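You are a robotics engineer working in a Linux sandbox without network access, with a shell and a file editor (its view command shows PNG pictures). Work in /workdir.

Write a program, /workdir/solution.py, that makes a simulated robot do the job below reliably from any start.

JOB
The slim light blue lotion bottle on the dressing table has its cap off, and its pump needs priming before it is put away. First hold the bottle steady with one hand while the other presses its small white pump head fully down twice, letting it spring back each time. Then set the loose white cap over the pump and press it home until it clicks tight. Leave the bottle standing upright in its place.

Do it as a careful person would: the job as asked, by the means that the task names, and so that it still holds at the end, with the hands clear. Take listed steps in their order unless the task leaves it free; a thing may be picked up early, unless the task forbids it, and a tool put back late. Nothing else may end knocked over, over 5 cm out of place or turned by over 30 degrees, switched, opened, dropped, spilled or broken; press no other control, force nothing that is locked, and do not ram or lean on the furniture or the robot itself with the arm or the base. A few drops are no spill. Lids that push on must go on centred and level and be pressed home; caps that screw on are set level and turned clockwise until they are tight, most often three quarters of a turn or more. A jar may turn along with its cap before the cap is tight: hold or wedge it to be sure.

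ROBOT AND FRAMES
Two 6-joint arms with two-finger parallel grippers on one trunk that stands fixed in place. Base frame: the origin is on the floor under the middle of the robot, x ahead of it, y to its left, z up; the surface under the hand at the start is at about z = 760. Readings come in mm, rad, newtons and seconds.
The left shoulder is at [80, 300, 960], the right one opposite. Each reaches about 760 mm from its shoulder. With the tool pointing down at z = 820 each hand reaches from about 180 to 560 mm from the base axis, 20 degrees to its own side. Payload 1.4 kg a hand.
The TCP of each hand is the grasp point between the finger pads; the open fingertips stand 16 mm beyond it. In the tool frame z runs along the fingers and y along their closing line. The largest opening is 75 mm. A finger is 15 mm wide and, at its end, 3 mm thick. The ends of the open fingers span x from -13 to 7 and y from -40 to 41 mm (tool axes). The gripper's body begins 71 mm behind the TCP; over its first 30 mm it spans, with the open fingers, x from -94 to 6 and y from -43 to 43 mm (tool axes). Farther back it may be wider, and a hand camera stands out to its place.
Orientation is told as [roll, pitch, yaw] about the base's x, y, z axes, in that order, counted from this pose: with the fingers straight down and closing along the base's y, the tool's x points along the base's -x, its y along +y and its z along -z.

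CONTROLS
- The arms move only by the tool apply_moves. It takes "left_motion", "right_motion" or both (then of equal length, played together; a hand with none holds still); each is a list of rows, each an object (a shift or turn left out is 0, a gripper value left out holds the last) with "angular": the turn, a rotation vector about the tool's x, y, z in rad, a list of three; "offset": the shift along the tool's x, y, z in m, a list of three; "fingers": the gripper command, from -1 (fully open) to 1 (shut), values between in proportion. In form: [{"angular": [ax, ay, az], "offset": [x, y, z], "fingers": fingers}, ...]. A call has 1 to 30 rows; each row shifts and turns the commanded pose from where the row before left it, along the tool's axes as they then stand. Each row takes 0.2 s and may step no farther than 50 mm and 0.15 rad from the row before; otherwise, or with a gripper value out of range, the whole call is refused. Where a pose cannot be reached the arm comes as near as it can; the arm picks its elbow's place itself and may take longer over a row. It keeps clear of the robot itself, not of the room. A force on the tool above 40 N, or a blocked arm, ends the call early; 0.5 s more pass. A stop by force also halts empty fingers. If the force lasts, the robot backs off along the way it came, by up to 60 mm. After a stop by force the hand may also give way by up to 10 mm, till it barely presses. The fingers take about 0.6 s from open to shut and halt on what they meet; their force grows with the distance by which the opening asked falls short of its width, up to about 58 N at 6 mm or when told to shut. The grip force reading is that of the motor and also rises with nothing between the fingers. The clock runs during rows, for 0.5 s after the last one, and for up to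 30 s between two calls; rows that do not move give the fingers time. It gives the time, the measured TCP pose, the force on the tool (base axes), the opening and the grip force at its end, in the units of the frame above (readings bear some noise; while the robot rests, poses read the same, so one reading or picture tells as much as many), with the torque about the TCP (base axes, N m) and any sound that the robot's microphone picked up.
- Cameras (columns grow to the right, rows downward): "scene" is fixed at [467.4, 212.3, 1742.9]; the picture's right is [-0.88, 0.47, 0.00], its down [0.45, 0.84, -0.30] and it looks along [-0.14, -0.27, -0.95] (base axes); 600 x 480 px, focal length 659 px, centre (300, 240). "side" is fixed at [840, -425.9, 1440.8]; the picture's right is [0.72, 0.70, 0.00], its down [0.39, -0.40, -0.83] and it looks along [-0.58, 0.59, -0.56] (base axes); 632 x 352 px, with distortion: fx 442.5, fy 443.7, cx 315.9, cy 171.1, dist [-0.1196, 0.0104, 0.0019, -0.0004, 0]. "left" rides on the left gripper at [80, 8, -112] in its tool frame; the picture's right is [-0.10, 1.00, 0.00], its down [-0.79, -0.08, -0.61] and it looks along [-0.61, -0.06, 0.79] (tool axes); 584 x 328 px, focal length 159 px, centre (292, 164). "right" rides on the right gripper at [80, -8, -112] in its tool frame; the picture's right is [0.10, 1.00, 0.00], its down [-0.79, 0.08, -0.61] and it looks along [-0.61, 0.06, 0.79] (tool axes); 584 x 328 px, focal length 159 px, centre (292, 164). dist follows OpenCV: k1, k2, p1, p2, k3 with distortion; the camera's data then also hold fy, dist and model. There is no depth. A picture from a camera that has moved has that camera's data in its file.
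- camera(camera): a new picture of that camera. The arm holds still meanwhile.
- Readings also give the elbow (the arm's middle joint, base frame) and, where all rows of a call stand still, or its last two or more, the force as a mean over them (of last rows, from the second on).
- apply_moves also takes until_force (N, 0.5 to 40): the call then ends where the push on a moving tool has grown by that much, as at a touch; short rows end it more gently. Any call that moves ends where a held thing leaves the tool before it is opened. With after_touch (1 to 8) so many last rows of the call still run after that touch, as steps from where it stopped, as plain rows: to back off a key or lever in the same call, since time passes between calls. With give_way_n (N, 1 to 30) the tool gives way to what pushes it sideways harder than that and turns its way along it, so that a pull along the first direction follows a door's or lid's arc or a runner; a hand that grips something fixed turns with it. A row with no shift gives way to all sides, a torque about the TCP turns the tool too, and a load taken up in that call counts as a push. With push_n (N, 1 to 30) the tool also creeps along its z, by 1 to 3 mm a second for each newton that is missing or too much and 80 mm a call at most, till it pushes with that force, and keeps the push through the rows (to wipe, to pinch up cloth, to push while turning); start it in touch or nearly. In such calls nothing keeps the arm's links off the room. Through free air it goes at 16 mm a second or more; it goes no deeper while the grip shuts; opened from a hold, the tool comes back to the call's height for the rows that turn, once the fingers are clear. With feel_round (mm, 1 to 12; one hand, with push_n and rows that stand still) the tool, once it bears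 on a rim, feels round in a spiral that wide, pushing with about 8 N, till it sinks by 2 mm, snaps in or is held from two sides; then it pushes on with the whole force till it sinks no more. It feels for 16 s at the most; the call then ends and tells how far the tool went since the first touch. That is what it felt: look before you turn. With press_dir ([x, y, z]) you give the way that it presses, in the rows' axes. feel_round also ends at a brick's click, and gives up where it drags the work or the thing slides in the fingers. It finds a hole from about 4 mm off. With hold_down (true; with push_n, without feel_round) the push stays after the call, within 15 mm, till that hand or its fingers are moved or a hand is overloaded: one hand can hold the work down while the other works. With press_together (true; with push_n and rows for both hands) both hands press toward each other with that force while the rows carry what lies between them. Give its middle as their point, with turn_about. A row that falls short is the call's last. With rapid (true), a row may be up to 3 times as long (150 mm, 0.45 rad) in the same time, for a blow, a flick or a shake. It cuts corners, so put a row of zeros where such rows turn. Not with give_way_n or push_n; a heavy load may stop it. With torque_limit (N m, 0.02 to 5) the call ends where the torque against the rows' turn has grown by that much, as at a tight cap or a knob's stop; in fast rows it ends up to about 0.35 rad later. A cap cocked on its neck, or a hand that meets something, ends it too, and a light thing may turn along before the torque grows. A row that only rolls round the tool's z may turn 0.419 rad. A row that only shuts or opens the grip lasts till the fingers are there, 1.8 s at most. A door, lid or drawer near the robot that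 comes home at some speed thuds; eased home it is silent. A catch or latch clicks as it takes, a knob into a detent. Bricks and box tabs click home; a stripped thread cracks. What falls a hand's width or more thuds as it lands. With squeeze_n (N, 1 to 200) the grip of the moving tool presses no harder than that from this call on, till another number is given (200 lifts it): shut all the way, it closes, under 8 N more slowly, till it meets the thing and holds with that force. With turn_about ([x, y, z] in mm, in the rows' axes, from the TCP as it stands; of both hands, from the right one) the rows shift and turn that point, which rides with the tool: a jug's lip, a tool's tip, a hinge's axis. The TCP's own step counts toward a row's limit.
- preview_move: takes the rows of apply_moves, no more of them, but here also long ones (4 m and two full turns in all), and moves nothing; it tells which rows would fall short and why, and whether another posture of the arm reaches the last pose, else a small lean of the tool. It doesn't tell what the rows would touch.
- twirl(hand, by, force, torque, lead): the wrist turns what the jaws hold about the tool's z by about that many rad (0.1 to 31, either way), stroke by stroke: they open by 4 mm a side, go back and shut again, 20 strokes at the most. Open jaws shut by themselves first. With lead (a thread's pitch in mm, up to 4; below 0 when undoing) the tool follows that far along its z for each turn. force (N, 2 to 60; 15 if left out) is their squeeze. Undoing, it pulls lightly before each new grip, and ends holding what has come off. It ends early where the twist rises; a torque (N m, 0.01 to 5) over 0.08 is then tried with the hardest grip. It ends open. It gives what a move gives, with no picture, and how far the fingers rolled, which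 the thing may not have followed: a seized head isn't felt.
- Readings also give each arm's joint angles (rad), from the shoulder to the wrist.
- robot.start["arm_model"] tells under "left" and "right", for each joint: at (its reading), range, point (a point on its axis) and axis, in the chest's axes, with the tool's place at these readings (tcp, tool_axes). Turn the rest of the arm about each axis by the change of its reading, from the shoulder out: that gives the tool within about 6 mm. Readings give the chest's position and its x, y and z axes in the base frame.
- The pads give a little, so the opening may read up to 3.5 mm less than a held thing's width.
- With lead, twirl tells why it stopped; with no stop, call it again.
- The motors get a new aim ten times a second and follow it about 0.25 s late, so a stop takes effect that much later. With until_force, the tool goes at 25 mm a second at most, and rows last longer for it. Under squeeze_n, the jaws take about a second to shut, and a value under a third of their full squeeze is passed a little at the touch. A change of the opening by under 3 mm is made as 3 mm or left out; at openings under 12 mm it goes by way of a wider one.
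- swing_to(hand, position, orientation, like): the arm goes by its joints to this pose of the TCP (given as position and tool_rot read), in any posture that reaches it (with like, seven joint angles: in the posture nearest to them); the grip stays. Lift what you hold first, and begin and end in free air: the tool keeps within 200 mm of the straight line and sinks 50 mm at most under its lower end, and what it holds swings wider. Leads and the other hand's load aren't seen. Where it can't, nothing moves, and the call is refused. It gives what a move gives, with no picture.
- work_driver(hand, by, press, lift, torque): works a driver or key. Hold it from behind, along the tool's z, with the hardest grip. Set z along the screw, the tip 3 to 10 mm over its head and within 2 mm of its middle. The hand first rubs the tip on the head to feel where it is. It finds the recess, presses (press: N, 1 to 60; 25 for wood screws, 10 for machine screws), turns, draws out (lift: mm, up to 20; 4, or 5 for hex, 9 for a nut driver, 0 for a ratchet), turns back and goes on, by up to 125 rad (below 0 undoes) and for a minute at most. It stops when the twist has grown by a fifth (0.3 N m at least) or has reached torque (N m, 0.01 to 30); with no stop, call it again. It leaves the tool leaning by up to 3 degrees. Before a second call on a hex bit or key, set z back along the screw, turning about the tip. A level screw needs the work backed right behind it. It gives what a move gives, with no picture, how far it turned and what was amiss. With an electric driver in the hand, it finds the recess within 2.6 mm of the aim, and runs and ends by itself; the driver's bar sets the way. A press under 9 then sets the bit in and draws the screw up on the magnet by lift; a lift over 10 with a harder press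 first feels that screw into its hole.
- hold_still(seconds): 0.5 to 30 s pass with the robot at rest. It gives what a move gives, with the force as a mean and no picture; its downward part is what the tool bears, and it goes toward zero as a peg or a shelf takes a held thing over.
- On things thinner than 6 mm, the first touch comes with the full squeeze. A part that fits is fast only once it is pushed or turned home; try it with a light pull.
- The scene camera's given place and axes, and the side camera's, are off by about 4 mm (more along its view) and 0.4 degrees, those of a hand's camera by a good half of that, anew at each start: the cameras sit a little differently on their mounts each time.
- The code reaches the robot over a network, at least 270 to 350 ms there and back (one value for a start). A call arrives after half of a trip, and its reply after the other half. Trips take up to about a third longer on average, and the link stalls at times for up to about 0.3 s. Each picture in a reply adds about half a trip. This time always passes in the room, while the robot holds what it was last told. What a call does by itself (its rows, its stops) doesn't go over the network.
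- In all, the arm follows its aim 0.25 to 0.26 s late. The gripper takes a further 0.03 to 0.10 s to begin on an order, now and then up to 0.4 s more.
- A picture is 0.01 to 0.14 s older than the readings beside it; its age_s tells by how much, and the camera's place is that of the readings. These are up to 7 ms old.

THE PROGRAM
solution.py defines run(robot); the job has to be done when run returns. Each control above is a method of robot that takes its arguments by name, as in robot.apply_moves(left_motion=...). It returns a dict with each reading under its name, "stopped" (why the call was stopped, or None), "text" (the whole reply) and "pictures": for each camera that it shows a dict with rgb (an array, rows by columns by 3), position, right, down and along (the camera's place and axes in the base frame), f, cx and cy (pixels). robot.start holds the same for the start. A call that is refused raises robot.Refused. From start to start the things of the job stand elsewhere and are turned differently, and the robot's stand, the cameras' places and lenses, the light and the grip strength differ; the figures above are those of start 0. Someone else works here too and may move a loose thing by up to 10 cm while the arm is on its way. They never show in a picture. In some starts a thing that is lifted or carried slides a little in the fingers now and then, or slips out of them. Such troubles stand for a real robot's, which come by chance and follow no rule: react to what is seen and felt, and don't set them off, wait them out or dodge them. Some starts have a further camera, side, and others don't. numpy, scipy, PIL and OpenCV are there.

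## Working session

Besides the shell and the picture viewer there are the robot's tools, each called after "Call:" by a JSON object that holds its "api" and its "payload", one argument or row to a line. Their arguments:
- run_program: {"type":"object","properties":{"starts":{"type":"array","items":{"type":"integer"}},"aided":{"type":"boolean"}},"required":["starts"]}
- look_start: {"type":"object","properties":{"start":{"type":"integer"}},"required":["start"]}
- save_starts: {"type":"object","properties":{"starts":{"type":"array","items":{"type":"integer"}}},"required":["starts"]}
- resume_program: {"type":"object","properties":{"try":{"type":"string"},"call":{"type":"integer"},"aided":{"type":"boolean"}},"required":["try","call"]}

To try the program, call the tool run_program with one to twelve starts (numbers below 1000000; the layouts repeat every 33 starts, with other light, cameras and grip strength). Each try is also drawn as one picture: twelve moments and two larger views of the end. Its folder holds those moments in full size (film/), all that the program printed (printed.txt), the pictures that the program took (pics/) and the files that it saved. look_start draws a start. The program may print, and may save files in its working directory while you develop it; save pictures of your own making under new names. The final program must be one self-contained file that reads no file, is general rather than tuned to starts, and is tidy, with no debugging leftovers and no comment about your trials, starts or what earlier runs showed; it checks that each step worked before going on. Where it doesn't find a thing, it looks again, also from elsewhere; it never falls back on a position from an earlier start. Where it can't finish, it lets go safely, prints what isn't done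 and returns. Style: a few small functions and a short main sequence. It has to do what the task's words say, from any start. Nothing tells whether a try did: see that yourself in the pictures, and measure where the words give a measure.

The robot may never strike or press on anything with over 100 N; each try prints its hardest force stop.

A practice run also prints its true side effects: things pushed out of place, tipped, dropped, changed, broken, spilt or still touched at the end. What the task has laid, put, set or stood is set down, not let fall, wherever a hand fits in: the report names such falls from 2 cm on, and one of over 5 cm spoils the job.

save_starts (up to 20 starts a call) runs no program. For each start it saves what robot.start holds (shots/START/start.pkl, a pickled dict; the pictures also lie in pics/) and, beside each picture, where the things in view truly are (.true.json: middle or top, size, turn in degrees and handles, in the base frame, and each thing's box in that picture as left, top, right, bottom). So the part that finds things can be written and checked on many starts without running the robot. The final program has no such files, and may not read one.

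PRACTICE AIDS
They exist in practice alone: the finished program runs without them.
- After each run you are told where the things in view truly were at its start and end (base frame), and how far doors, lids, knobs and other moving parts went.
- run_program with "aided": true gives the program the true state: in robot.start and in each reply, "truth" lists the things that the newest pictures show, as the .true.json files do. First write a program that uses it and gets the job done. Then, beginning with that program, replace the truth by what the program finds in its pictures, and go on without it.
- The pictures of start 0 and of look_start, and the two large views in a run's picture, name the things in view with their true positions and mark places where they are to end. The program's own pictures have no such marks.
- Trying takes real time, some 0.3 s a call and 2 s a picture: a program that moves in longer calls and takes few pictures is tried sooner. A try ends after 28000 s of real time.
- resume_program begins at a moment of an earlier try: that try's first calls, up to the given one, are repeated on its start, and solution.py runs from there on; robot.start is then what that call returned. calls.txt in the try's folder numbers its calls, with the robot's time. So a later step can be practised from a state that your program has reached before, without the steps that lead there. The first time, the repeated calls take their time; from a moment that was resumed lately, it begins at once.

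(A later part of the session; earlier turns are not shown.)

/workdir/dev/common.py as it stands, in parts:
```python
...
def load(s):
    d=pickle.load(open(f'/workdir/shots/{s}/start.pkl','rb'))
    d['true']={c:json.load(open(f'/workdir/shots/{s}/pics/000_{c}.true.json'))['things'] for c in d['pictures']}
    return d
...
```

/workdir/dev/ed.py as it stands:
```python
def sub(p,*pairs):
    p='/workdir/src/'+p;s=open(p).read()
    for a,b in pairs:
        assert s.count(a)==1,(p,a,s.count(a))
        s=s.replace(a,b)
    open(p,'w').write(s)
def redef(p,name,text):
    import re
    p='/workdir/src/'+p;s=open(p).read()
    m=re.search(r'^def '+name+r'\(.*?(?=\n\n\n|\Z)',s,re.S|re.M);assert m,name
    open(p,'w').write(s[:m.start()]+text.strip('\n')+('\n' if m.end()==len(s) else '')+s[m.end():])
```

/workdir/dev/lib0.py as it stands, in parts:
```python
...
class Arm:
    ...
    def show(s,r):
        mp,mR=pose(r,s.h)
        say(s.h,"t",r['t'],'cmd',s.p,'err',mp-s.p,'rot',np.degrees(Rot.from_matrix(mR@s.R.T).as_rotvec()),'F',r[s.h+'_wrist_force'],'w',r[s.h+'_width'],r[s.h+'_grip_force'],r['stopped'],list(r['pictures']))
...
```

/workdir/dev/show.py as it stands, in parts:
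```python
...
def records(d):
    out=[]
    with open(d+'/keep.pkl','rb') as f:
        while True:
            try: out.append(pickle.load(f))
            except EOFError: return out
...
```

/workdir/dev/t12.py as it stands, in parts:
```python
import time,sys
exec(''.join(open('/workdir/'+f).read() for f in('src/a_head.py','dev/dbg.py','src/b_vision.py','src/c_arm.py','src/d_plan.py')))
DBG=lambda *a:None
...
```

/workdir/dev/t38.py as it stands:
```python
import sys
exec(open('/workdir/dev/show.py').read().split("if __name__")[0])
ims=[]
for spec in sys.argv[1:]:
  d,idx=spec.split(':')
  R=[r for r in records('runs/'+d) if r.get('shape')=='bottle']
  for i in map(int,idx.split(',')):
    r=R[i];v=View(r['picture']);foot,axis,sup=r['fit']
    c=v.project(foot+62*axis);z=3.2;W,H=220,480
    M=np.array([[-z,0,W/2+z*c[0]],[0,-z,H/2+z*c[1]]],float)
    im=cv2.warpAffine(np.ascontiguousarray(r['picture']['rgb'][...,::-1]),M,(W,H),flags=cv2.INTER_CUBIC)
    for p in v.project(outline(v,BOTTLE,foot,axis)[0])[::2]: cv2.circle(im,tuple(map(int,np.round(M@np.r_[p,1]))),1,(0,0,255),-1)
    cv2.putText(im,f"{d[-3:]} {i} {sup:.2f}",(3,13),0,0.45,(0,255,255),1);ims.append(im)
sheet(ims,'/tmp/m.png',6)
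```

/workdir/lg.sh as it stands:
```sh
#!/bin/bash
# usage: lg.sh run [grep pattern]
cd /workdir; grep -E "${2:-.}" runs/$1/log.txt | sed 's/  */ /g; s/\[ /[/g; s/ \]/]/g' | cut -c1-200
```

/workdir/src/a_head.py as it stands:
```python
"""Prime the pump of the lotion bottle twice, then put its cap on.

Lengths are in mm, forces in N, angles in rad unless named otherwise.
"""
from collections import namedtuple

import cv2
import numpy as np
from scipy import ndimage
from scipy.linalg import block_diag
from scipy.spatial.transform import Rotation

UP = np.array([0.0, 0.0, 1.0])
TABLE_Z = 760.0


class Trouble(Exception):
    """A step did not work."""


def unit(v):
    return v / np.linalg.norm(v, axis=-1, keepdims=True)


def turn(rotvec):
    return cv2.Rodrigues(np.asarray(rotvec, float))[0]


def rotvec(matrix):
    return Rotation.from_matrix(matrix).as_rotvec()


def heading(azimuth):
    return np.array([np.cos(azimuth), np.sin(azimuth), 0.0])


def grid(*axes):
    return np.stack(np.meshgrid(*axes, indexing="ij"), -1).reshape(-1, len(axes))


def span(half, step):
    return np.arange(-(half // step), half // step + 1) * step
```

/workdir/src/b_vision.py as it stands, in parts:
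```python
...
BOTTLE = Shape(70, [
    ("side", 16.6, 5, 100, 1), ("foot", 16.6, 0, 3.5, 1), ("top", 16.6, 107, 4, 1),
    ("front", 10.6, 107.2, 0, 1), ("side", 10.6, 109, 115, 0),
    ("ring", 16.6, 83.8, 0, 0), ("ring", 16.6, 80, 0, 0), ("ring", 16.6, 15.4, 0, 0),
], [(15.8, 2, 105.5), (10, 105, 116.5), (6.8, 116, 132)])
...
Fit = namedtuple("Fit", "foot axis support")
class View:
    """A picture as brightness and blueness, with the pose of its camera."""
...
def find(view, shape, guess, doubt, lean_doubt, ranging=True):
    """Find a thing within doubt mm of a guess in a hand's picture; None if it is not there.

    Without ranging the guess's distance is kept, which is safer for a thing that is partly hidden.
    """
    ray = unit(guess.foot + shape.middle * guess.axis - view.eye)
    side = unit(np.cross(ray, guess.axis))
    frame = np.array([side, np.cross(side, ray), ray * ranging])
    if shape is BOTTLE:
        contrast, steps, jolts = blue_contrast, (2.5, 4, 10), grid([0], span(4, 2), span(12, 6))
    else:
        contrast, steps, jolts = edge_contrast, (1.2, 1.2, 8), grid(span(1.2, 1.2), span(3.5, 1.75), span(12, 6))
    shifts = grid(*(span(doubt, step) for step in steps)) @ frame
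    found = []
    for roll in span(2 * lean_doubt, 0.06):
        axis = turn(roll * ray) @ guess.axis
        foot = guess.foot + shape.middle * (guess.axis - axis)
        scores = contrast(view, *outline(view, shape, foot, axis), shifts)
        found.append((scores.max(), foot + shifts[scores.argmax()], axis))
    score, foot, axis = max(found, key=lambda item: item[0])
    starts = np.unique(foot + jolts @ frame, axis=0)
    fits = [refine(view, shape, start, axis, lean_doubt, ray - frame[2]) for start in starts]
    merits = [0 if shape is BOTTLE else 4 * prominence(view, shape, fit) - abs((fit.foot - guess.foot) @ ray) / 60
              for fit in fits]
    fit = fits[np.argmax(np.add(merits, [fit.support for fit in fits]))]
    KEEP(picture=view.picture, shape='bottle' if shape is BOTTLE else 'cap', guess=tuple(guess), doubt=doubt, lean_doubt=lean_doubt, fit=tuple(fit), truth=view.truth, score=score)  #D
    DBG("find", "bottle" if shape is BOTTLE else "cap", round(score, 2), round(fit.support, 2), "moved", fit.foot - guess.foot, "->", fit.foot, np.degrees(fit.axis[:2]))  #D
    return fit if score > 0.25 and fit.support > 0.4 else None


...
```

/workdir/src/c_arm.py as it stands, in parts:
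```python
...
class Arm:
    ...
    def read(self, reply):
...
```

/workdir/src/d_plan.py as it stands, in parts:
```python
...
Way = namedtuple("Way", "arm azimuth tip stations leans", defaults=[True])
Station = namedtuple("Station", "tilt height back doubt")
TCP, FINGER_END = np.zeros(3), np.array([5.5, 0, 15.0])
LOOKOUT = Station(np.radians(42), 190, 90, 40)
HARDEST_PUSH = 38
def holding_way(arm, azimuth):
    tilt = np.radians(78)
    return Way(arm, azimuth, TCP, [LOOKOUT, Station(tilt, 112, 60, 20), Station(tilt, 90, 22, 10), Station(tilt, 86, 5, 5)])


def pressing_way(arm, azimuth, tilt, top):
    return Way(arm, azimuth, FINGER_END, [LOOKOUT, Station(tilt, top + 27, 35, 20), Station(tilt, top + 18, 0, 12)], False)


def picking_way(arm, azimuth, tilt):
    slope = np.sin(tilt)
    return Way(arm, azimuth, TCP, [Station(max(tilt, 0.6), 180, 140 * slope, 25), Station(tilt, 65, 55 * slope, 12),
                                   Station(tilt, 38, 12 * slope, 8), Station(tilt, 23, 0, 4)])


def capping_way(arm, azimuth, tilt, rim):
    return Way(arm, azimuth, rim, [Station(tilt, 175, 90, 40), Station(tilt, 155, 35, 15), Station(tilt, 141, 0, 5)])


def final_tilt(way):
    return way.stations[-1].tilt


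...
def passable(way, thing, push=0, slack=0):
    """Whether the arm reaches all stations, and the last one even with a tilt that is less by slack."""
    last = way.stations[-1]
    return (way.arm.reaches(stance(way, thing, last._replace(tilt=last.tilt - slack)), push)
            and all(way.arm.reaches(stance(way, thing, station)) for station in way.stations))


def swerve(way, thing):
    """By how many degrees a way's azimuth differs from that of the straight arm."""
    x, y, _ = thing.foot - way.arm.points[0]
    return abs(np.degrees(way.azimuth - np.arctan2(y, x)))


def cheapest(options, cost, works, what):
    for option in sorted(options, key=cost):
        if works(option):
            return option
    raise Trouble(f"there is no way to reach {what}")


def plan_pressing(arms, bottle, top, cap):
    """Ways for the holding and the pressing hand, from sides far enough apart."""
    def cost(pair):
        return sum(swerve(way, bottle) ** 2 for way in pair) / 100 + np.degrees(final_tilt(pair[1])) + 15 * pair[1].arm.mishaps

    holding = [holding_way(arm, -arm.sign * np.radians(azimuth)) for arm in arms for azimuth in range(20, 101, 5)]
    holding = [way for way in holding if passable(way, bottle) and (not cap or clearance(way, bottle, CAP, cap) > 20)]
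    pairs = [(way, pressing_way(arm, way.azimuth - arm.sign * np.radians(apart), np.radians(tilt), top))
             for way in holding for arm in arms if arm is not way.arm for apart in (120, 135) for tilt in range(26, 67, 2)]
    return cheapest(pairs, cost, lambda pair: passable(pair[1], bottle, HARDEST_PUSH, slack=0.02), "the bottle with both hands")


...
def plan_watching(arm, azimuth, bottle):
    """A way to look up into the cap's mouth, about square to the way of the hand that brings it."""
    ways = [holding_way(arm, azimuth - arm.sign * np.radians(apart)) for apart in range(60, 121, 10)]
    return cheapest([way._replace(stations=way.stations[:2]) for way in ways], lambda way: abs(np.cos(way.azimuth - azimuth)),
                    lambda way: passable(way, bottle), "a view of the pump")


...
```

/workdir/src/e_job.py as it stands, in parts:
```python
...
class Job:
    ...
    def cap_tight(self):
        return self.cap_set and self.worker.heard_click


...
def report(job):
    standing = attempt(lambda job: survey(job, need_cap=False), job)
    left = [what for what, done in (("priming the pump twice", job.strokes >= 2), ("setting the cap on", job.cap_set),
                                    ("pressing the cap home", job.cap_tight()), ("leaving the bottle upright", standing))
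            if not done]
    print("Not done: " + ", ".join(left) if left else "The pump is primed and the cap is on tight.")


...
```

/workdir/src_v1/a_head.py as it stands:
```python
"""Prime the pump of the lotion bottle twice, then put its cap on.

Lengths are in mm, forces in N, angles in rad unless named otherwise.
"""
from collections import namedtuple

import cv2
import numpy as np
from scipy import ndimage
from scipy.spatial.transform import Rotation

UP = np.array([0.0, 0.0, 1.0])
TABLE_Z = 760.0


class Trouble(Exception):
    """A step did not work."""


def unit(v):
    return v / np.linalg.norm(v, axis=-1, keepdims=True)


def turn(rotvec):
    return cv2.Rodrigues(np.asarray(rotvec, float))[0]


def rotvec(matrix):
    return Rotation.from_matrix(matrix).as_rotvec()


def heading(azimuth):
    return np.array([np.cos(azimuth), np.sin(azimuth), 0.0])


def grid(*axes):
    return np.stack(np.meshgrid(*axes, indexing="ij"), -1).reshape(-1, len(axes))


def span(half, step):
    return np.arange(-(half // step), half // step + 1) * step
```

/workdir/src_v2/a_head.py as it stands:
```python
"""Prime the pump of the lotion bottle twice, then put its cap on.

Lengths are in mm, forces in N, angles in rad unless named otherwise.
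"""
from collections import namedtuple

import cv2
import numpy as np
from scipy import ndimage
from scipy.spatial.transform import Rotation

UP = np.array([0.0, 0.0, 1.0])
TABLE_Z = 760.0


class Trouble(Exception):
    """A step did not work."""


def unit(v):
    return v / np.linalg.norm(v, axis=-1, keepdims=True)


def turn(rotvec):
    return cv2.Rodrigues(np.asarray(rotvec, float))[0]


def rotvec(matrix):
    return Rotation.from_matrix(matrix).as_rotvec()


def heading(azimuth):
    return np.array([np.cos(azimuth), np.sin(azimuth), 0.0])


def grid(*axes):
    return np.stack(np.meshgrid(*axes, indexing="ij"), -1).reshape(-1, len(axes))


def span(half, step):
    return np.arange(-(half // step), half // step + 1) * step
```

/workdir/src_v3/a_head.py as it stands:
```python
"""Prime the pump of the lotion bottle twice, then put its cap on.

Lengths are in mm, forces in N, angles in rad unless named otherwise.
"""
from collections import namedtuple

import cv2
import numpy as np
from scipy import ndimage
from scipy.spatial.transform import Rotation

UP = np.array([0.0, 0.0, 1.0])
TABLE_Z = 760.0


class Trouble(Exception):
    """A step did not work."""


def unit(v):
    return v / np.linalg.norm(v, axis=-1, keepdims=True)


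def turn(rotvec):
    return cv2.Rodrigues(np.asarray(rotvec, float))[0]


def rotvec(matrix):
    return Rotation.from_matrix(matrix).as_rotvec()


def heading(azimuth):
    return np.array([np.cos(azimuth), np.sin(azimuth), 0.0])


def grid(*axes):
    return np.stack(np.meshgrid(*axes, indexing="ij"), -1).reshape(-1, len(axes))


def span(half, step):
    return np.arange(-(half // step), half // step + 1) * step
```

Call:
{"api": "run_program", "payload": {
  "starts": [107,101,111,124,125,126],
  "aided": true
}}

```text
start 107: the program ran to its end; ended at 309 s after 200 calls; force stops 0; side effects: none; picture: runs/036_start107/film.png
truly, at the start (base frame, mm): face lotion bottle middle [538.0, -13.0, 818.0], turned -154.0 degrees; face lotion bottle pump middle [538.0, -13.0, 886.0], slid to -0.0 (shut 0.0, open 4.0); honey cream jar lid middle [625.0, 315.0, 797.0], turned -75.0 degrees; honey cream jar middle [625.0, 315.0, 780.0], turned -75.0 degrees; aloe cream jar lid middle [660.0, 230.0, 803.0], turned -15.0 degrees; aloe cream jar middle [660.0, 230.0, 782.0], turned -15.0 degrees; sleep cream jar lid middle [660.0, 395.0, 797.0], turned -132.0 degrees; shea butter jar lid middle [678.0, 289.0, 795.0], turned -16.0 degrees; sleep cream jar middle [660.0, 395.0, 781.0], turned -132.0 degrees; shea butter jar middle [678.0, 289.0, 779.0], turned -16.0 degrees; expired clay mask jar lid middle [640.0, 140.0, 798.0], turned -90.0 degrees; day cream jar lid middle [635.0, 475.0, 798.0], turned -40.0 degrees; expired clay mask jar middle [640.0, 140.0, 781.0], turned -90.0 degrees; day cream jar middle [635.0, 475.0, 781.0], turned -40.0 degrees; face lotion bottle cap middle [440.0, 0.0, 775.0], turned -90.0 degrees; give-away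 box middle [700.0, -370.0, 805.0], turned -92.0 degrees
truly, at the end (base frame, mm): face lotion bottle middle [536.0, -15.0, 818.0], turned -157.0 degrees; face lotion bottle pump middle [536.0, -15.0, 886.0], slid to -0.0 (shut 0.0, open 4.0); honey cream jar lid middle [625.0, 315.0, 797.0], turned -75.0 degrees; honey cream jar middle [625.0, 315.0, 780.0], turned -75.0 degrees; day cream jar lid middle [635.0, 475.0, 798.0], turned -40.0 degrees; sleep cream jar lid middle [660.0, 395.0, 797.0], turned -132.0 degrees; sleep cream jar middle [660.0, 395.0, 781.0], turned -132.0 degrees; day cream jar middle [635.0, 475.0, 781.0], turned -40.0 degrees; aloe cream jar lid middle [660.0, 230.0, 803.0], turned -15.0 degrees; shea butter jar lid middle [678.0, 289.0, 795.0], turned -16.0 degrees; aloe cream jar middle [660.0, 230.0, 782.0], turned -15.0 degrees; shea butter jar middle [678.0, 289.0, 779.0], turned -16.0 degrees; give-away box middle [700.0, -370.0, 805.0], turned -92.0 degrees; eye patches carton middle [718.0, 354.0, 819.0], turned -53.0 degrees; face lotion bottle cap middle [536.0, -15.0, 882.0], turned -107.0 degrees; expired clay mask jar lid middle [640.0, 140.0, 798.0], turned -90.0 degrees
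truly, parts that move: face lotion bottle pump slides from 0 (shut) to 4 (open) mm: -0 at the start, -0 to 4 on the way, -0 at the end
The pump is primed and the cap is on tight.

start 101: the program ran to its end; ended at 294 s after 183 calls; force stops 0; side effects: none; picture: runs/036_start101/film.png
truly, at the start (base frame, mm): face lotion bottle middle [369.0, -144.0, 818.0], turned 135.0 degrees; face lotion bottle pump middle [369.0, -144.0, 886.0], slid to -0.0 (shut 0.0, open 4.0); honey cream jar lid middle [625.0, 365.0, 797.0], turned -75.0 degrees; honey cream jar middle [625.0, 365.0, 780.0], turned -75.0 degrees; face lotion bottle cap middle [440.0, 50.0, 775.0], turned -90.0 degrees; aloe cream jar lid middle [660.0, 280.0, 803.0], turned -15.0 degrees; expired clay mask jar lid middle [640.0, 190.0, 798.0], turned -90.0 degrees; aloe cream jar middle [660.0, 280.0, 782.0], turned -15.0 degrees; expired clay mask jar middle [640.0, 190.0, 781.0], turned -90.0 degrees; shea butter jar lid middle [678.0, 339.0, 795.0], turned -16.0 degrees; shea butter jar middle [678.0, 339.0, 779.0], turned -16.0 degrees; sleep cream jar lid middle [660.0, 445.0, 797.0], turned -132.0 degrees; lip balm stick cap middle [640.0, 110.0, 816.0], turned -90.0 degrees; give-away box middle [700.0, -320.0, 805.0], turned -92.0 degrees; lip balm stick middle [640.0, 110.0, 792.0], turned -90.0 degrees; enzyme mask jar lid middle [702.0, 244.0, 783.0], turned 5.0 degrees
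truly, at the end (base frame, mm): face lotion bottle middle [374.0, -139.0, 818.0], turned 134.0 degrees; face lotion bottle pump middle [374.0, -139.0, 886.0], slid to -0.0 (shut 0.0, open 4.0); face lotion bottle cap middle [374.0, -139.0, 882.0], turned -104.0 degrees; honey cream jar lid middle [625.0, 365.0, 797.0], turned -75.0 degrees; honey cream jar middle [625.0, 365.0, 780.0], turned -75.0 degrees; aloe cream jar lid middle [660.0, 280.0, 803.0], turned -15.0 degrees; sleep cream jar lid middle [660.0, 445.0, 797.0], turned -132.0 degrees; shea butter jar lid middle [678.0, 339.0, 795.0], turned -16.0 degrees; aloe cream jar middle [660.0, 280.0, 782.0], turned -15.0 degrees; expired clay mask jar lid middle [640.0, 190.0, 798.0], turned -90.0 degrees; day cream jar lid middle [635.0, 525.0, 798.0], turned -40.0 degrees; sleep cream jar middle [660.0, 445.0, 781.0], turned -132.0 degrees; shea butter jar middle [678.0, 339.0, 779.0], turned -16.0 degrees; expired clay mask jar middle [640.0, 190.0, 781.0], turned -90.0 degrees; give-away box middle [700.0, -320.0, 805.0], turned -92.0 degrees; day cream jar middle [635.0, 525.0, 781.0], turned -40.0 degrees
truly, parts that move: face lotion bottle pump slides from 0 (shut) to 4 (open) mm: -0 at the start, -0 to 4 on the way, -0 at the end
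The pump is primed and the cap is on tight.

start 111: the program ran to its end; ended at 309 s after 188 calls; force stops 0; side effects: none; picture: runs/036_start111/film.png
truly, at the start (base frame, mm): face lotion bottle middle [455.0, -28.0, 818.0], turned 45.0 degrees; face lotion bottle pump middle [455.0, -28.0, 886.0], slid to -0.0 (shut 0.0, open 4.0); face lotion bottle cap middle [440.0, 100.0, 775.0], turned -90.0 degrees; expired clay mask jar lid middle [640.0, 240.0, 798.0], turned -90.0 degrees; honey cream jar lid middle [625.0, 415.0, 797.0], turned -75.0 degrees; expired clay mask jar middle [640.0, 240.0, 781.0], turned -90.0 degrees; aloe cream jar lid middle [660.0, 330.0, 803.0], turned -15.0 degrees; honey cream jar middle [625.0, 415.0, 780.0], turned -75.0 degrees; aloe cream jar middle [660.0, 330.0, 782.0], turned -15.0 degrees; lip balm stick cap middle [640.0, 160.0, 816.0], turned -90.0 degrees; lip balm stick middle [640.0, 160.0, 792.0], turned -90.0 degrees; shea butter jar lid middle [678.0, 389.0, 795.0], turned -16.0 degrees; shea butter jar middle [678.0, 389.0, 779.0], turned -16.0 degrees; give-away box middle [700.0, -270.0, 805.0], turned -92.0 degrees; enzyme mask jar lid middle [702.0, 294.0, 783.0], turned 5.0 degrees; enzyme mask jar middle [702.0, 294.0, 773.0], turned 5.0 degrees
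truly, at the end (base frame, mm): face lotion bottle middle [462.0, -33.0, 818.0], turned 44.0 degrees; face lotion bottle pump middle [462.0, -33.0, 886.0], slid to -0.0 (shut 0.0, open 4.0); honey cream jar lid middle [625.0, 415.0, 797.0], turned -75.0 degrees; honey cream jar middle [625.0, 415.0, 780.0], turned -75.0 degrees; face lotion bottle cap middle [462.0, -33.0, 882.0], turned -102.0 degrees; aloe cream jar lid middle [660.0, 330.0, 803.0], turned -15.0 degrees; expired clay mask jar lid middle [640.0, 240.0, 798.0], turned -90.0 degrees; aloe cream jar middle [660.0, 330.0, 782.0], turned -15.0 degrees; expired clay mask jar middle [640.0, 240.0, 781.0], turned -90.0 degrees; shea butter jar lid middle [678.0, 389.0, 795.0], turned -16.0 degrees; lip balm stick cap middle [640.0, 160.0, 816.0], turned -90.0 degrees; sleep cream jar lid middle [660.0, 495.0, 797.0], turned -132.0 degrees; shea butter jar middle [678.0, 389.0, 779.0], turned -16.0 degrees; sleep cream jar middle [660.0, 495.0, 781.0], turned -132.0 degrees; give-away box middle [700.0, -270.0, 805.0], turned -92.0 degrees; lip balm stick middle [640.0, 160.0, 792.0], turned -90.0 degrees
truly, parts that move: face lotion bottle pump slides from 0 (shut) to 4 (open) mm: -0 at the start, -0 to 4 on the way, -0 at the end
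The pump is primed and the cap is on tight.

start 124: the program ran to its end; ended at 385 s after 253 calls; force stops 0; side effects: none; picture: runs/036_start124/film.png
truly, at the start (base frame, mm): face lotion bottle middle [412.0, 7.0, 818.0], turned 96.0 degrees; face lotion bottle pump middle [412.0, 7.0, 886.0], slid to -0.0 (shut 0.0, open 4.0); face lotion bottle cap middle [490.0, 50.0, 775.0], turned -90.0 degrees; honey cream jar lid middle [675.0, 365.0, 797.0], turned -75.0 degrees; honey cream jar middle [675.0, 365.0, 780.0], turned -75.0 degrees; aloe cream jar lid middle [710.0, 280.0, 803.0], turned -15.0 degrees; expired clay mask jar lid middle [690.0, 190.0, 798.0], turned -90.0 degrees; expired clay mask jar middle [690.0, 190.0, 781.0], turned -90.0 degrees; aloe cream jar middle [710.0, 280.0, 782.0], turned -15.0 degrees; shea butter jar lid middle [728.0, 339.0, 795.0], turned -16.0 degrees; shea butter jar middle [728.0, 339.0, 779.0], turned -16.0 degrees; lip balm stick cap middle [690.0, 110.0, 816.0], turned -90.0 degrees; sleep cream jar lid middle [710.0, 445.0, 797.0], turned -132.0 degrees; lip balm stick middle [690.0, 110.0, 792.0], turned -90.0 degrees; give-away box middle [750.0, -320.0, 805.0], turned -92.0 degrees; enzyme mask jar lid middle [752.0, 244.0, 783.0], turned 5.0 degrees
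truly, at the end (base frame, mm): face lotion bottle middle [412.0, 9.0, 818.0], turned 94.0 degrees; face lotion bottle pump middle [412.0, 9.0, 886.0], slid to -0.0 (shut 0.0, open 4.0); honey cream jar lid middle [675.0, 365.0, 797.0], turned -75.0 degrees; face lotion bottle cap middle [412.0, 9.0, 882.0], turned -69.0 degrees; honey cream jar middle [675.0, 365.0, 780.0], turned -75.0 degrees; retinol cream jar lid middle [407.0, 679.0, 794.0], turned 0.0 degrees; aloe cream jar lid middle [710.0, 280.0, 803.0], turned -15.0 degrees; sleep cream jar lid middle [710.0, 445.0, 797.0], turned -132.0 degrees; expired clay mask jar lid middle [690.0, 190.0, 798.0], turned -90.0 degrees; aloe cream jar middle [710.0, 280.0, 782.0], turned -15.0 degrees; day cream jar lid middle [685.0, 525.0, 798.0], turned -40.0 degrees; expired clay mask jar middle [690.0, 190.0, 781.0], turned -90.0 degrees; lip scrub jar lid middle [342.0, 697.0, 775.0], turned 111.0 degrees; lip scrub jar middle [346.0, 695.0, 763.0], turned 111.0 degrees; day cream jar middle [685.0, 525.0, 781.0], turned -40.0 degrees; slotted basket middle [315.0, 686.0, 755.0], turned -90.0 degrees
truly, parts that move: face lotion bottle pump slides from 0 (shut) to 4 (open) mm: -0 at the start, -0 to 4 on the way, -0 at the end
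Trouble: the bottle is not where it was
The pump is primed and the cap is on tight.

start 125: the program ran to its end; ended at 288 s after 181 calls; force stops 0; side effects: none; picture: runs/036_start125/film.png
truly, at the start (base frame, mm): face lotion bottle middle [393.0, -74.0, 818.0], turned -149.0 degrees; face lotion bottle pump middle [393.0, -74.0, 886.0], slid to -0.0 (shut 0.0, open 4.0); face lotion bottle cap middle [490.0, 50.0, 775.0], turned -90.0 degrees; honey cream jar lid middle [675.0, 365.0, 797.0], turned -75.0 degrees; honey cream jar middle [675.0, 365.0, 780.0], turned -75.0 degrees; aloe cream jar lid middle [710.0, 280.0, 803.0], turned -15.0 degrees; expired clay mask jar lid middle [690.0, 190.0, 798.0], turned -90.0 degrees; expired clay mask jar middle [690.0, 190.0, 781.0], turned -90.0 degrees; aloe cream jar middle [710.0, 280.0, 782.0], turned -15.0 degrees; shea butter jar lid middle [728.0, 339.0, 795.0], turned -16.0 degrees; shea butter jar middle [728.0, 339.0, 779.0], turned -16.0 degrees; sleep cream jar lid middle [710.0, 445.0, 797.0], turned -132.0 degrees; lip balm stick cap middle [690.0, 110.0, 816.0], turned -90.0 degrees; sleep cream jar middle [710.0, 445.0, 781.0], turned -132.0 degrees; lip balm stick middle [690.0, 110.0, 792.0], turned -90.0 degrees; give-away box middle [750.0, -320.0, 805.0], turned -92.0 degrees
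truly, at the end (base frame, mm): face lotion bottle middle [392.0, -76.0, 818.0], turned -149.0 degrees; face lotion bottle pump middle [392.0, -76.0, 886.0], slid to -0.0 (shut 0.0, open 4.0); face lotion bottle cap middle [392.0, -76.0, 882.0], turned -110.0 degrees; honey cream jar lid middle [675.0, 365.0, 797.0], turned -75.0 degrees; honey cream jar middle [675.0, 365.0, 780.0], turned -75.0 degrees; retinol cream jar lid middle [407.0, 679.0, 794.0], turned 0.0 degrees; aloe cream jar lid middle [710.0, 280.0, 803.0], turned -15.0 degrees; sleep cream jar lid middle [710.0, 445.0, 797.0], turned -132.0 degrees; expired clay mask jar lid middle [690.0, 190.0, 798.0], turned -90.0 degrees; aloe cream jar middle [710.0, 280.0, 782.0], turned -15.0 degrees; shea butter jar lid middle [728.0, 339.0, 795.0], turned -16.0 degrees; day cream jar lid middle [685.0, 525.0, 798.0], turned -40.0 degrees; sleep cream jar middle [710.0, 445.0, 781.0], turned -132.0 degrees; slotted basket middle [315.0, 686.0, 755.0], turned -90.0 degrees; expired clay mask jar middle [690.0, 190.0, 781.0], turned -90.0 degrees; shea butter jar middle [728.0, 339.0, 779.0], turned -16.0 degrees
truly, parts that move: face lotion bottle pump slides from 0 (shut) to 4 (open) mm: -0 at the start, -0 to 4 on the way, -0 at the end
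The pump is primed and the cap is on tight.

start 126: the program ran to its end; ended at 317 s after 190 calls; force stops 0; side effects: none; picture: runs/036_start126/film.png
truly, at the start (base frame, mm): face lotion bottle middle [601.0, 32.0, 818.0], turned 24.0 degrees; face lotion bottle pump middle [601.0, 32.0, 886.0], slid to -0.0 (shut 0.0, open 4.0); face lotion bottle cap middle [490.0, 50.0, 775.0], turned -90.0 degrees; honey cream jar lid middle [675.0, 365.0, 797.0], turned -75.0 degrees; honey cream jar middle [675.0, 365.0, 780.0], turned -75.0 degrees; expired clay mask jar lid middle [690.0, 190.0, 798.0], turned -90.0 degrees; aloe cream jar lid middle [710.0, 280.0, 803.0], turned -15.0 degrees; expired clay mask jar middle [690.0, 190.0, 781.0], turned -90.0 degrees; aloe cream jar middle [710.0, 280.0, 782.0], turned -15.0 degrees; shea butter jar lid middle [728.0, 339.0, 795.0], turned -16.0 degrees; shea butter jar middle [728.0, 339.0, 779.0], turned -16.0 degrees; lip balm stick cap middle [690.0, 110.0, 816.0], turned -90.0 degrees; sleep cream jar lid middle [710.0, 445.0, 797.0], turned -132.0 degrees; lip balm stick middle [690.0, 110.0, 792.0], turned -90.0 degrees; sleep cream jar middle [710.0, 445.0, 781.0], turned -132.0 degrees; give-away box middle [750.0, -320.0, 805.0], turned -92.0 degrees
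truly, at the end (base frame, mm): face lotion bottle middle [608.0, 30.0, 818.0], turned 24.0 degrees; face lotion bottle pump middle [608.0, 30.0, 886.0], slid to -0.0 (shut 0.0, open 4.0); honey cream jar lid middle [675.0, 365.0, 797.0], turned -75.0 degrees; honey cream jar middle [675.0, 365.0, 780.0], turned -75.0 degrees; retinol cream jar lid middle [407.0, 679.0, 794.0], turned 0.0 degrees; aloe cream jar lid middle [710.0, 280.0, 803.0], turned -15.0 degrees; sleep cream jar lid middle [710.0, 445.0, 797.0], turned -132.0 degrees; aloe cream jar middle [710.0, 280.0, 782.0], turned -15.0 degrees; expired clay mask jar lid middle [690.0, 190.0, 798.0], turned -90.0 degrees; shea butter jar lid middle [728.0, 339.0, 795.0], turned -16.0 degrees; day cream jar lid middle [685.0, 525.0, 798.0], turned -40.0 degrees; sleep cream jar middle [710.0, 445.0, 781.0], turned -132.0 degrees; expired clay mask jar middle [690.0, 190.0, 781.0], turned -90.0 degrees; face lotion bottle cap middle [608.0, 30.0, 882.0], turned -93.0 degrees; slotted basket middle [315.0, 686.0, 755.0], turned -90.0 degrees; shea butter jar middle [728.0, 339.0, 779.0], turned -16.0 degrees
truly, parts that move: face lotion bottle pump slides from 0 (shut) to 4 (open) mm: -0 at the start, -0 to 4 on the way, -0 at the end
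The pump is primed and the cap is on tight.
```

```bash
cd /workdir; python3 dev/sum.py 036; ./lg.sh 036_start124 . | grep -B12 -A3 TROUBLE | cut -c1-170
```

```text
101: || hold left [-75 45 26] aim(-2,-0)3 12N/3.0 19N-29N/4.0 S128.75; 12N/3.1 20N-30N/4.0 S128.75; || pick right [40 38] 67 || cap [30 37 -60] dr-1,1,1 al6 sk0 h0,0,-2,1,1 -0.0 109.2 (2,108) e2 T -0,-1,108.5 Bt 0.0,0.0; || hold left [-75 45 26] bare0.03 aim(-0,0)1 snap 16N slid[-6. -6.] || END 2 True d7 z882] tilt 0
107: || hold left [-70 50 32] aim(1,2)1 13N/3.4 22N-27N-30N/4.0 S128.25; 11N/2.5 21N-30N/4.0 S128.0; || pick right [40 42] 30 || cap [30 42 -60] dr6,1,-3 al8 sk2 h0,4,2,0,0 0.0 108.8 (-0,109) e1 T -1,-0,108.5 Bt 1.0,-0.6; || hold left [-70 50 32] bare0.04 aim(-0,0)0 12N snap 21N slid[3. 0.] || END 2 True d3 z882] tilt 0
111: || hold left [-60 60 26] aim(-1,-0)1 12N/2.7 22N-30N/4.0 S128.75; 12N/2.8 19N-30N/4.0 S128.75; || pick left [-30 38] 50 || cap [-40 39 50] dr-7,2,6 al10 sk2 h-0,-0,-0,-0,0 0.5 108.5 (1,107) e1 T 1,1,108.5 Bt 0.0,0.0; || hold left [-60 60 26] bare0.03 aim(0,0)0 MOVED[8,-4,0] snap 14N slid[-3. 3.] || END 2 True d9 z882] tilt 0
124: || hold left [-60 60 26] !!the bottle is not where it was!! || hold right [60 -60 26] aim(2,-4)2 13N/2.9 21N-26N-25N-26N/4.0 S129.25; -0N 10N/2.5 21N-27N/4.0 S126.75; || pick left [-60 38] 25 || cap [-40 38 50] dr5,-3,-3 MOVED[7,-5,0] al9 sk5 h-0,0,0,-0,-0 0.7 128.0 (6,122) e6 T 4,-0,116.5 Bt 0.0,0.0; dr4,-3,-2 MOVED[7,-6,0] al7 sk5 h0,1,1,-0,0 0.2 108.4 (-1,109) e2 T 0,0,109.5 Bt 0.0,0.0; || hold right [60 -60 26] bare0.01 aim(4,-4)2 13N snap 22N slid[-15. 15.] MOVED[-14,13,0] || END 2 True d2 z882] tilt 0
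125: || hold left [-65 55 26] aim(-2,-0)2 14N/3.5 19N-30N/4.0 S127.75; 13N/3.4 20N-29N/4.0 S128.5; || pick left [-30 38] 93 || cap [-50 38 40] dr2,-2,-0 al7 sk0 h1,3,-1,2,0 0.2 109.1 (1,108) e3 T 0,0,108.5 Bt 0.0,0.0; || hold left [-65 55 26] bare0.02 aim(-1,-0)2 15N snap 22N slid[0. 0.] || END 2 True d2 z882] tilt 0
126: || hold right [65 -55 44] aim(0,-0)0 12N/3.1 23N-21N/4.0 S129.0; 12N/3.2 20N-22N/4.0 S129.25; || pick left [-30 46] 61 || cap [-30 46 60] dr-2,-0,1 MOVED[7,-4,0] al8 sk0 h-0,-0,-0,-0,-0 -0.4 109.4 (1,109) e1 T 1,0,109.5 Bt 0.0,0.0; || hold right [65 -55 46] bare0.01 aim(-0,0)2 12N snap 22N slid[-9. 6.] || END 2 True d7 z882] tilt 0
go left [367. 95.9 950.] err [1.3 -0.7 1.2] F [-6. 2.9 -2.1] w 74.9 t 20.7 | B [412, 7, 818] tilt 0 | P [412, 7, 886] now -0.0 | C [490, 50, 775] tilt 0
find bottle 0.56 0.63 moved [1.4 -29.9 10.9] -> [413.4 -11.9 770.9] [0.3 1.3]
go left [384. 42.6 881.9] err [-1.5 -0.2 -1.3] F [0.3 0.3 4.6] w 74.9 t 24.0 | B [412, 7, 818] tilt 0 | P [412, 7, 886] now -0.0 | C [490, 50, 775] tilt 0
find bottle 0.66 0.79 moved [-16.9 8.1 7.1] -> [396.5 -3.8 778.1] [-0.2 3.2]
go right [364. -65.1 964.8] err [0.7 2.1 3.5] F [-2.5 -1.1 -0.3] w 0.0 t 27.7 | B [412, 7, 818] tilt 0 | P [412, 7, 886] now -0.0 | C [490, 50, 775] tilt 0
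find bottle 0.6 0.77 moved [1.9 -17.5 -1.2] -> [413.9 0.5 758.8] [-0.7 -0.2]
go right [393.6 -31.8 934.3] err [-0.3 -0. -0.6] F [-3.8 -3.4 -2.] w 0.0 t 30.3 | B [412, 7, 818] tilt 0 | P [412, 7, 886] now -0.0 | C [490, 50, 775] tilt 0
find bottle 0.34 0.7 moved [-1.3 -1.4 5.5] -> [412.6 -0.9 764.3] [-1.2 -0.6]
go right [408.7 -3.8 931.1] err [0.3 -0.1 -0.6] F [-7.6 -5.9 -2.] w 0.0 t 32.6 | B [412, 7, 818] tilt 0 | P [412, 7, 886] now -0.0 | C [490, 50, 775] tilt 0
find bottle 0.33 0.69 moved [0.5 0.9 1.5] -> [413. -0. 765.7] [-1.1 -0.3]
go right [409.5 -2.3 928.6] err [-0.5 0.2 -1.2] F [-5.9 -5. -1.9] w 0.0 t 34.5 | B [412, 7, 818] tilt 0 | P [412, 7, 886] now -0.0 | C [490, 50, 775] tilt 0
find bottle 0.22 0.7 moved [-0. 0. -0.] -> [413. -0. 765.7] [-1.1 -0.3]
TROUBLE the bottle is not where it was
go right [408.7 -3.8 931.1] err [-0.6 0.2 0.9] F [2.7 2.3 -0.3] w 0.0 t 36.1 | B [412, 7, 818] tilt 0 | P [412, 7, 886] now -0.0 | C [490, 50, 775] tilt 0
go right [393.6 -31.8 934.3] err [-0.6 -0.9 -0.5] F [5.2 5.4 0.9] w 0.0 t 37.3 | B [412, 7, 818] tilt 0 | P [412, 7, 886] now -0.0 | C [490, 50, 775] tilt 0
go right [364. -65.1 964.8] err [-1.2 -1. -1.4] F [3.6 3.1 0.2] w 0.0 t 39.1 | B [412, 7, 818] tilt 0 | P [412, 7, 886] now -0.0 | C [490, 50, 775] tilt 0
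```

```bash
cd /workdir; python3 dev/t38.py 036_start124:2,3,4,5; grep -h 'find bottle' runs/03[0-6]*/log.txt | awk '{print $3,$4}' | python3 -c "
import sys,numpy as np
a=np.array([l.split() for l in sys.stdin],float);print(len(a),np.percentile(a,[0,0.5,2,10,50],axis=0).T);print(a[np.argsort(a.sum(1))[:10]].tolist())"
```

```text
2984 [[0.22    0.40915 0.49    0.6     0.72   ]
 [0.44    0.5     0.56    0.66    0.8    ]]
[[0.44, 0.44], [0.36, 0.53], [0.41, 0.51], [0.22, 0.7], [0.33, 0.59], [0.49, 0.45], [0.42, 0.55], [0.45, 0.53], [0.43, 0.56], [0.45, 0.55]]
```

View /tmp/m.png

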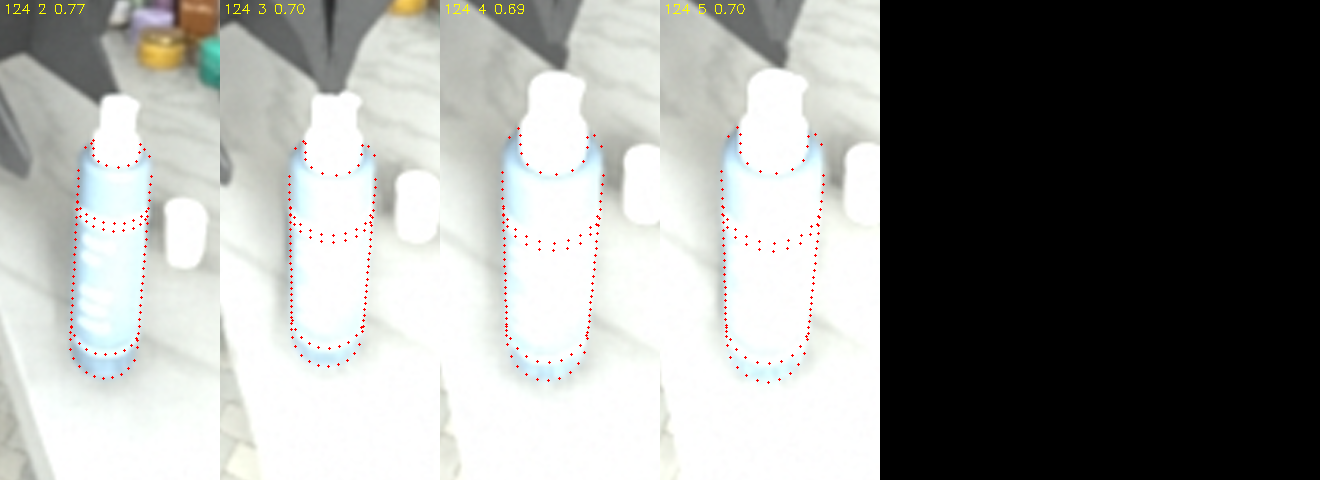

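```bash
cd /workdir; cat > dev/t43.py <<'EOF'
import sys,glob
from multiprocessing import Pool
exec(open('/workdir/dev/show.py').read().split("if __name__")[0])
LOG=[]
def KEEP(**k): LOG.append((k['score'],k['fit'][2]))
def DBG(*a): pass
def work(d):
    R=[r for r in records(d) if r.get('shape')=='bottle'];rng=np.random.default_rng(0);out=[]
    for i in rng.choice(len(R),8,replace=False):
        r=R[i];v=View(r['picture']);v.truth=None;f=Fit(*r['fit'])
        ray=unit(f.foot+70*f.axis-v.eye);side=unit(np.cross(ray,f.axis))
        g=f._replace(foot=f.foot+side*rng.choice([-1,1])*(r['doubt']+rng.uniform(10,60)))
        find(v,BOTTLE,g,r['doubt'],r['lean_doubt']);out.append((*LOG[-1],r['doubt'],np.linalg.norm(g.foot-f.foot)))
    return out
if __name__=='__main__':
    with Pool(2) as p: a=np.array(sum(p.map(work,sorted(glob.glob('runs/03[456]*'))),[]))
    print(len(a),np.percentile(a[:,:2],[50,90,98,100],axis=0).T.round(2));print(a[np.argsort(-a[:,:2].sum(1))[:12]].round(2).tolist())
EOF
time OMP_NUM_THREADS=1 OPENBLAS_NUM_THREADS=1 python3 dev/t43.py
```

```text
144 [[0.04 0.32 0.4  0.48]
 [0.34 0.58 0.84 0.93]]
[[0.48, 0.93, 40.0, 50.14], [0.43, 0.86, 40.0, 50.14], [0.41, 0.83, 40.0, 50.14], [0.36, 0.87, 40.0, 50.14], [0.33, 0.84, 40.0, 50.14], [0.34, 0.77, 40.0, 50.14], [0.35, 0.75, 40.0, 50.14], [0.36, 0.68, 40.0, 50.14], [0.4, 0.63, 40.0, 50.14], [0.36, 0.66, 40.0, 50.14], [0.35, 0.63, 40.0, 50.14], [0.34, 0.62, 40.0, 50.14]]
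real	0m42.991s
user	1m19.001s
sys	0m2.430s
```

```bash
cd /workdir; sed -i 's/rng=np.random.default_rng(0)/rng=np.random.default_rng(int(d[-3:]))/; s/rng.uniform(10,60)/rng.uniform(25,70)/' dev/t43.py; OMP_NUM_THREADS=1 OPENBLAS_NUM_THREADS=1 python3 dev/t43.py
```

```text
144 [[0.02 0.08 0.12 0.14]
 [0.31 0.44 0.49 0.55]]
[[0.12, 0.48, 40.0, 79.26], [0.1, 0.49, 8.0, 37.83], [0.04, 0.54, 8.0, 40.52], [0.14, 0.42, 8.0, 43.32], [0.08, 0.48, 40.0, 108.79], [0.01, 0.55, 8.0, 40.52], [0.05, 0.49, 20.0, 73.73], [0.05, 0.49, 8.0, 47.5], [0.08, 0.46, 8.0, 37.83], [0.04, 0.47, 8.0, 45.6], [0.07, 0.44, 40.0, 108.79], [0.11, 0.4, 8.0, 47.19]]
```

```bash
cd /workdir; grep -h 'find cap' runs/03[0-6]*/log.txt | awk '{print $3,$4}' | python3 -c "
import sys,numpy as np
a=np.array([l.split() for l in sys.stdin],float);print(len(a),np.percentile(a,[0,0.5,2,10,50],axis=0).T);print(a[np.argsort(a.sum(1))[:12]].tolist())"
sed "s/r.get('shape')=='bottle'/r.get('shape')=='cap' and r['doubt']!=6/; s/rng.choice(len(R),8,replace=False)/range(len(R))/; s/70\*f.axis/15*f.axis/; s/find(v,BOTTLE/find(v,CAP/" dev/t43.py > dev/t44.py;  OMP_NUM_THREADS=1 OPENBLAS_NUM_THREADS=1 python3 dev/t44.py
python3 - <<'EOF'
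import glob
exec(open('/workdir/dev/show.py').read().split("if __name__")[0])
a=np.array([(r['score'],r['fit'][2],r['doubt']) for d in glob.glob('/workdir/runs/03[1-6]*') for r in records(d) if r.get('shape')=='cap' and r['doubt']!=6])
print(len(a),np.percentile(a[:,:2],[0,2,10,50],axis=0).T.round(2));print(a[np.argsort(a[:,:2].sum(1))[:8]].round(2).tolist())
EOF
```

```text
871 [[0.21   0.2435 0.31   0.38   0.48  ]
 [0.37   0.42   0.47   0.54   0.7   ]]
[[0.23, 0.37], [0.26, 0.43], [0.27, 0.45], [0.23, 0.51], [0.21, 0.54], [0.22, 0.53], [0.28, 0.47], [0.28, 0.47], [0.35, 0.42], [0.41, 0.37], [0.28, 0.51], [0.24, 0.57]]
82 [[0.12 0.19 0.33 0.41]
 [0.39 0.55 0.62 0.75]]
[[0.41, 0.75, 25.0, 85.36], [0.31, 0.62, 12.0, 80.61], [0.36, 0.55, 25.0, 82.95], [0.29, 0.57, 12.0, 74.09], [0.12, 0.63, 4.0, 30.07], [0.21, 0.53, 4.0, 32.44], [0.13, 0.59, 8.0, 55.85], [0.15, 0.57, 4.0, 55.92], [0.19, 0.51, 12.0, 39.98], [0.13, 0.55, 4.0, 32.44], [0.18, 0.5, 4.0, 65.54], [0.19, 0.49, 25.0, 57.62]]
188 [[0.35 0.42 0.46 0.55]
 [0.46 0.54 0.64 0.76]]
[[0.44, 0.53, 4.0], [0.5, 0.51, 4.0], [0.57, 0.46, 4.0], [0.48, 0.57, 4.0], [0.41, 0.64, 12.0], [0.52, 0.54, 4.0], [0.49, 0.58, 8.0], [0.44, 0.63, 25.0]]
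```

```bash
cd /workdir; ls shots | wc -l; python3 - <<'EOF'
import glob,pickle,collections,json
c=collections.Counter()
for f in glob.glob('/workdir/shots/*/start.pkl'):
    s=pickle.load(open(f,'rb'))
    for k,p in s['pictures'].items(): c[k,p['rgb'].shape,'dist' in p,p.get('model')]+=1
print(c)
c=collections.Counter()
for d in glob.glob('/workdir/runs/0[2-3]*'):
    for cam in ('scene','left','right'):
        fs=sorted(glob.glob(d+f'/pics/*_{cam}.json'))
        if fs: j=json.load(open(fs[0]));c[cam,'dist' in j]+=1
print(c)
EOF
```

```text
40
Counter({('scene', (480, 600, 3), False, None): 40, ('right', (328, 584, 3), False, None): 40, ('left', (328, 584, 3), False, None): 40, ('side', (352, 632, 3), True, 'radial'): 40})
Counter({('scene', False): 71, ('left', False): 71, ('right', False): 71})
```

```bash
cd /workdir; cat > /tmp/e.py <<'EOF'
exec(open('/workdir/dev/ed.py').read())
sub('b_vision.py',("return fit if score > 0.25 and fit.support > 0.4 else None","return fit if fit.support > max(0.4, 0.8 - score) else None"))
EOF
python3 /tmp/e.py
cat > final.sh <<'EOF'
#!/bin/bash
# builds the final solution.py without the debug lines
cd /workdir; cat src/a_head.py src/b_vision.py src/c_arm.py src/d_plan.py src/e_job.py | grep -v '#D$' > ${1:-solution.py}; python3 -c "import ast;ast.parse(open('${1:-solution.py}').read())"
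EOF
chmod +x final.sh; ./final.sh /tmp/final.py; wc /tmp/final.py; awk 'length>120{print FILENAME":"FNR": "length}' /tmp/final.py; grep -n 'DBG\|KEEP\|truth\|reply' /tmp/final.py; python3 -m pyflakes /tmp/final.py 2>&1 | head; tail -c 200 src/b_vision.py | cat -A | tail -4; tail -c 100 src/a_head.py | cat -A | tail -4
```

```text
 1013  5814 46282 /tmp/final.py
/tmp/final.py:442: 124
/tmp/final.py:446: 123
/tmp/final.py:513: 127
/tmp/final.py:518: 123
/tmp/final.py:519: 128
/tmp/final.py:530: 126
/tmp/final.py:997: 121
339:    def read(self, reply):
340:        rotation = Rotation.from_euler("xyz", reply[self.side + "_tool_rot"]).as_matrix()
341:        self.pose = Pose(np.array(reply[self.side + "_position"], float), rotation @ FINGERS_DOWN)
342:        self.angles = np.array(reply[self.side + "_joint angles"])[JOINTS]
343:        self.force = np.array(reply[self.side + "_wrist_force"])
344:        self.width = reply[self.side + "_width"]
345:        self.heard_click |= "snap" in reply["text"] or "click" in reply["text"]
392:            reply = self.robot.apply_moves(**{self.side + "_motion": rows[first:first + 30]}, **options)
393:            self.read(reply)
394:            if reply["stopped"]:
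396:                raise Trouble(f"the {self.side} hand was {reply['stopped']}")
423:        reply = self.robot.camera(camera=self.side)
424:        view = View(reply["pictures"][self.side], self.pose.R @ self.mount)
612:    reply = job.robot.camera(camera="scene")
613:    yield View(reply["pictures"]["scene"])
python3.13: No module named pyflakes
    slopes = np.stack([(view.project(tips - axis) - view.project(tips)).ravel() for axis in pose.R.T], 1)$
    return np.clip(np.linalg.lstsq(slopes, offsets, rcond=None)[0], -7, 7)$
$
$
def span(half, step):$
    return np.arange(-(half // step), half // step + 1) * step$
$
$
```

```bash
cd /workdir; cat > /tmp/e.py <<'EOF'
exec(open('/workdir/dev/ed.py').read())
sub('d_plan.py',
("""    return Way(arm, azimuth, TCP, [LOOKOUT, Station(tilt, 112, 60, 20), Station(tilt, 90, 22, 10), Station(tilt, 86, 5, 5)])""",
"""    stations = [LOOKOUT, Station(tilt, 112, 60, 20), Station(tilt, 90, 22, 10), Station(tilt, 86, 5, 5)]
    return Way(arm, azimuth, TCP, stations)"""),
("""    return Way(arm, azimuth, FINGER_END, [LOOKOUT, Station(tilt, top + 27, 35, 20), Station(tilt, top + 18, 0, 12)], False)""",
"""    stations = [LOOKOUT, Station(tilt, top + 27, 35, 20), Station(tilt, top + 18, 0, 12)]
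    return Way(arm, azimuth, FINGER_END, stations, leans=False)"""),
("""    return Way(arm, azimuth, TCP, [Station(max(tilt, 0.6), 180, 140 * slope, 25), Station(tilt, 65, 55 * slope, 12),
                                   Station(tilt, 38, 12 * slope, 8), Station(tilt, 23, 0, 4)])""",
"""    stations = [Station(max(tilt, 0.6), 180, 140 * slope, 25), Station(tilt, 65, 55 * slope, 12),
                Station(tilt, 38, 12 * slope, 8), Station(tilt, 23, 0, 4)]
    return Way(arm, azimuth, TCP, stations)"""),
("""    return Way(arm, azimuth, rim, [Station(tilt, 175, 90, 40), Station(tilt, 155, 35, 15), Station(tilt, 141, 0, 5)])""",
"""    stations = [Station(tilt, 175, 90, 40), Station(tilt, 155, 35, 15), Station(tilt, 141, 0, 5)]
    return Way(arm, azimuth, rim, stations)"""),
("""        return sum(swerve(way, bottle) ** 2 for way in pair) / 100 + np.degrees(final_tilt(pair[1])) + 15 * pair[1].arm.mishaps
""","""        swerves = sum(swerve(way, bottle) ** 2 for way in pair)
        return swerves / 100 + np.degrees(final_tilt(pair[1])) + 15 * pair[1].arm.mishaps

    def works(pair):
        return passable(pair[1], bottle, HARDEST_PUSH, slack=0.02)
"""),
("""             for way in holding for arm in arms if arm is not way.arm for apart in (120, 135) for tilt in range(26, 67, 2)]
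    return cheapest(pairs, cost, lambda pair: passable(pair[1], bottle, HARDEST_PUSH, slack=0.02), "the bottle with both hands")""",
"""             for way in holding for arm in arms if arm is not way.arm
             for apart in (120, 135) for tilt in range(26, 67, 2)]
    return cheapest(pairs, cost, works, "the bottle with both hands")"""),
("""    return cheapest([way._replace(stations=way.stations[:2]) for way in ways], lambda way: abs(np.cos(way.azimuth - azimuth)),
""","""    ways = [way._replace(stations=way.stations[:2]) for way in ways]
    return cheapest(ways, lambda way: abs(np.cos(way.azimuth - azimuth)),
"""))
sub('e_job.py',("""    left = [what for what, done in (("priming the pump twice", job.strokes >= 2), ("setting the cap on", job.cap_set),
                                    ("pressing the cap home", job.cap_tight()), ("leaving the bottle upright", standing))
            if not done]
""","""    steps = {"priming the pump twice": job.strokes >= 2, "setting the cap on": job.cap_set,
             "pressing the cap home": job.cap_tight(), "leaving the bottle upright": standing}
    left = [step for step, done in steps.items() if not done]
"""))
EOF
python3 /tmp/e.py; ./final.sh /tmp/final.py; awk 'length>120{print FILENAME":"FNR": "length}' /tmp/final.py; ./mk.sh src/d_plan.py src/e_job.py
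```

```text
(no output)
```

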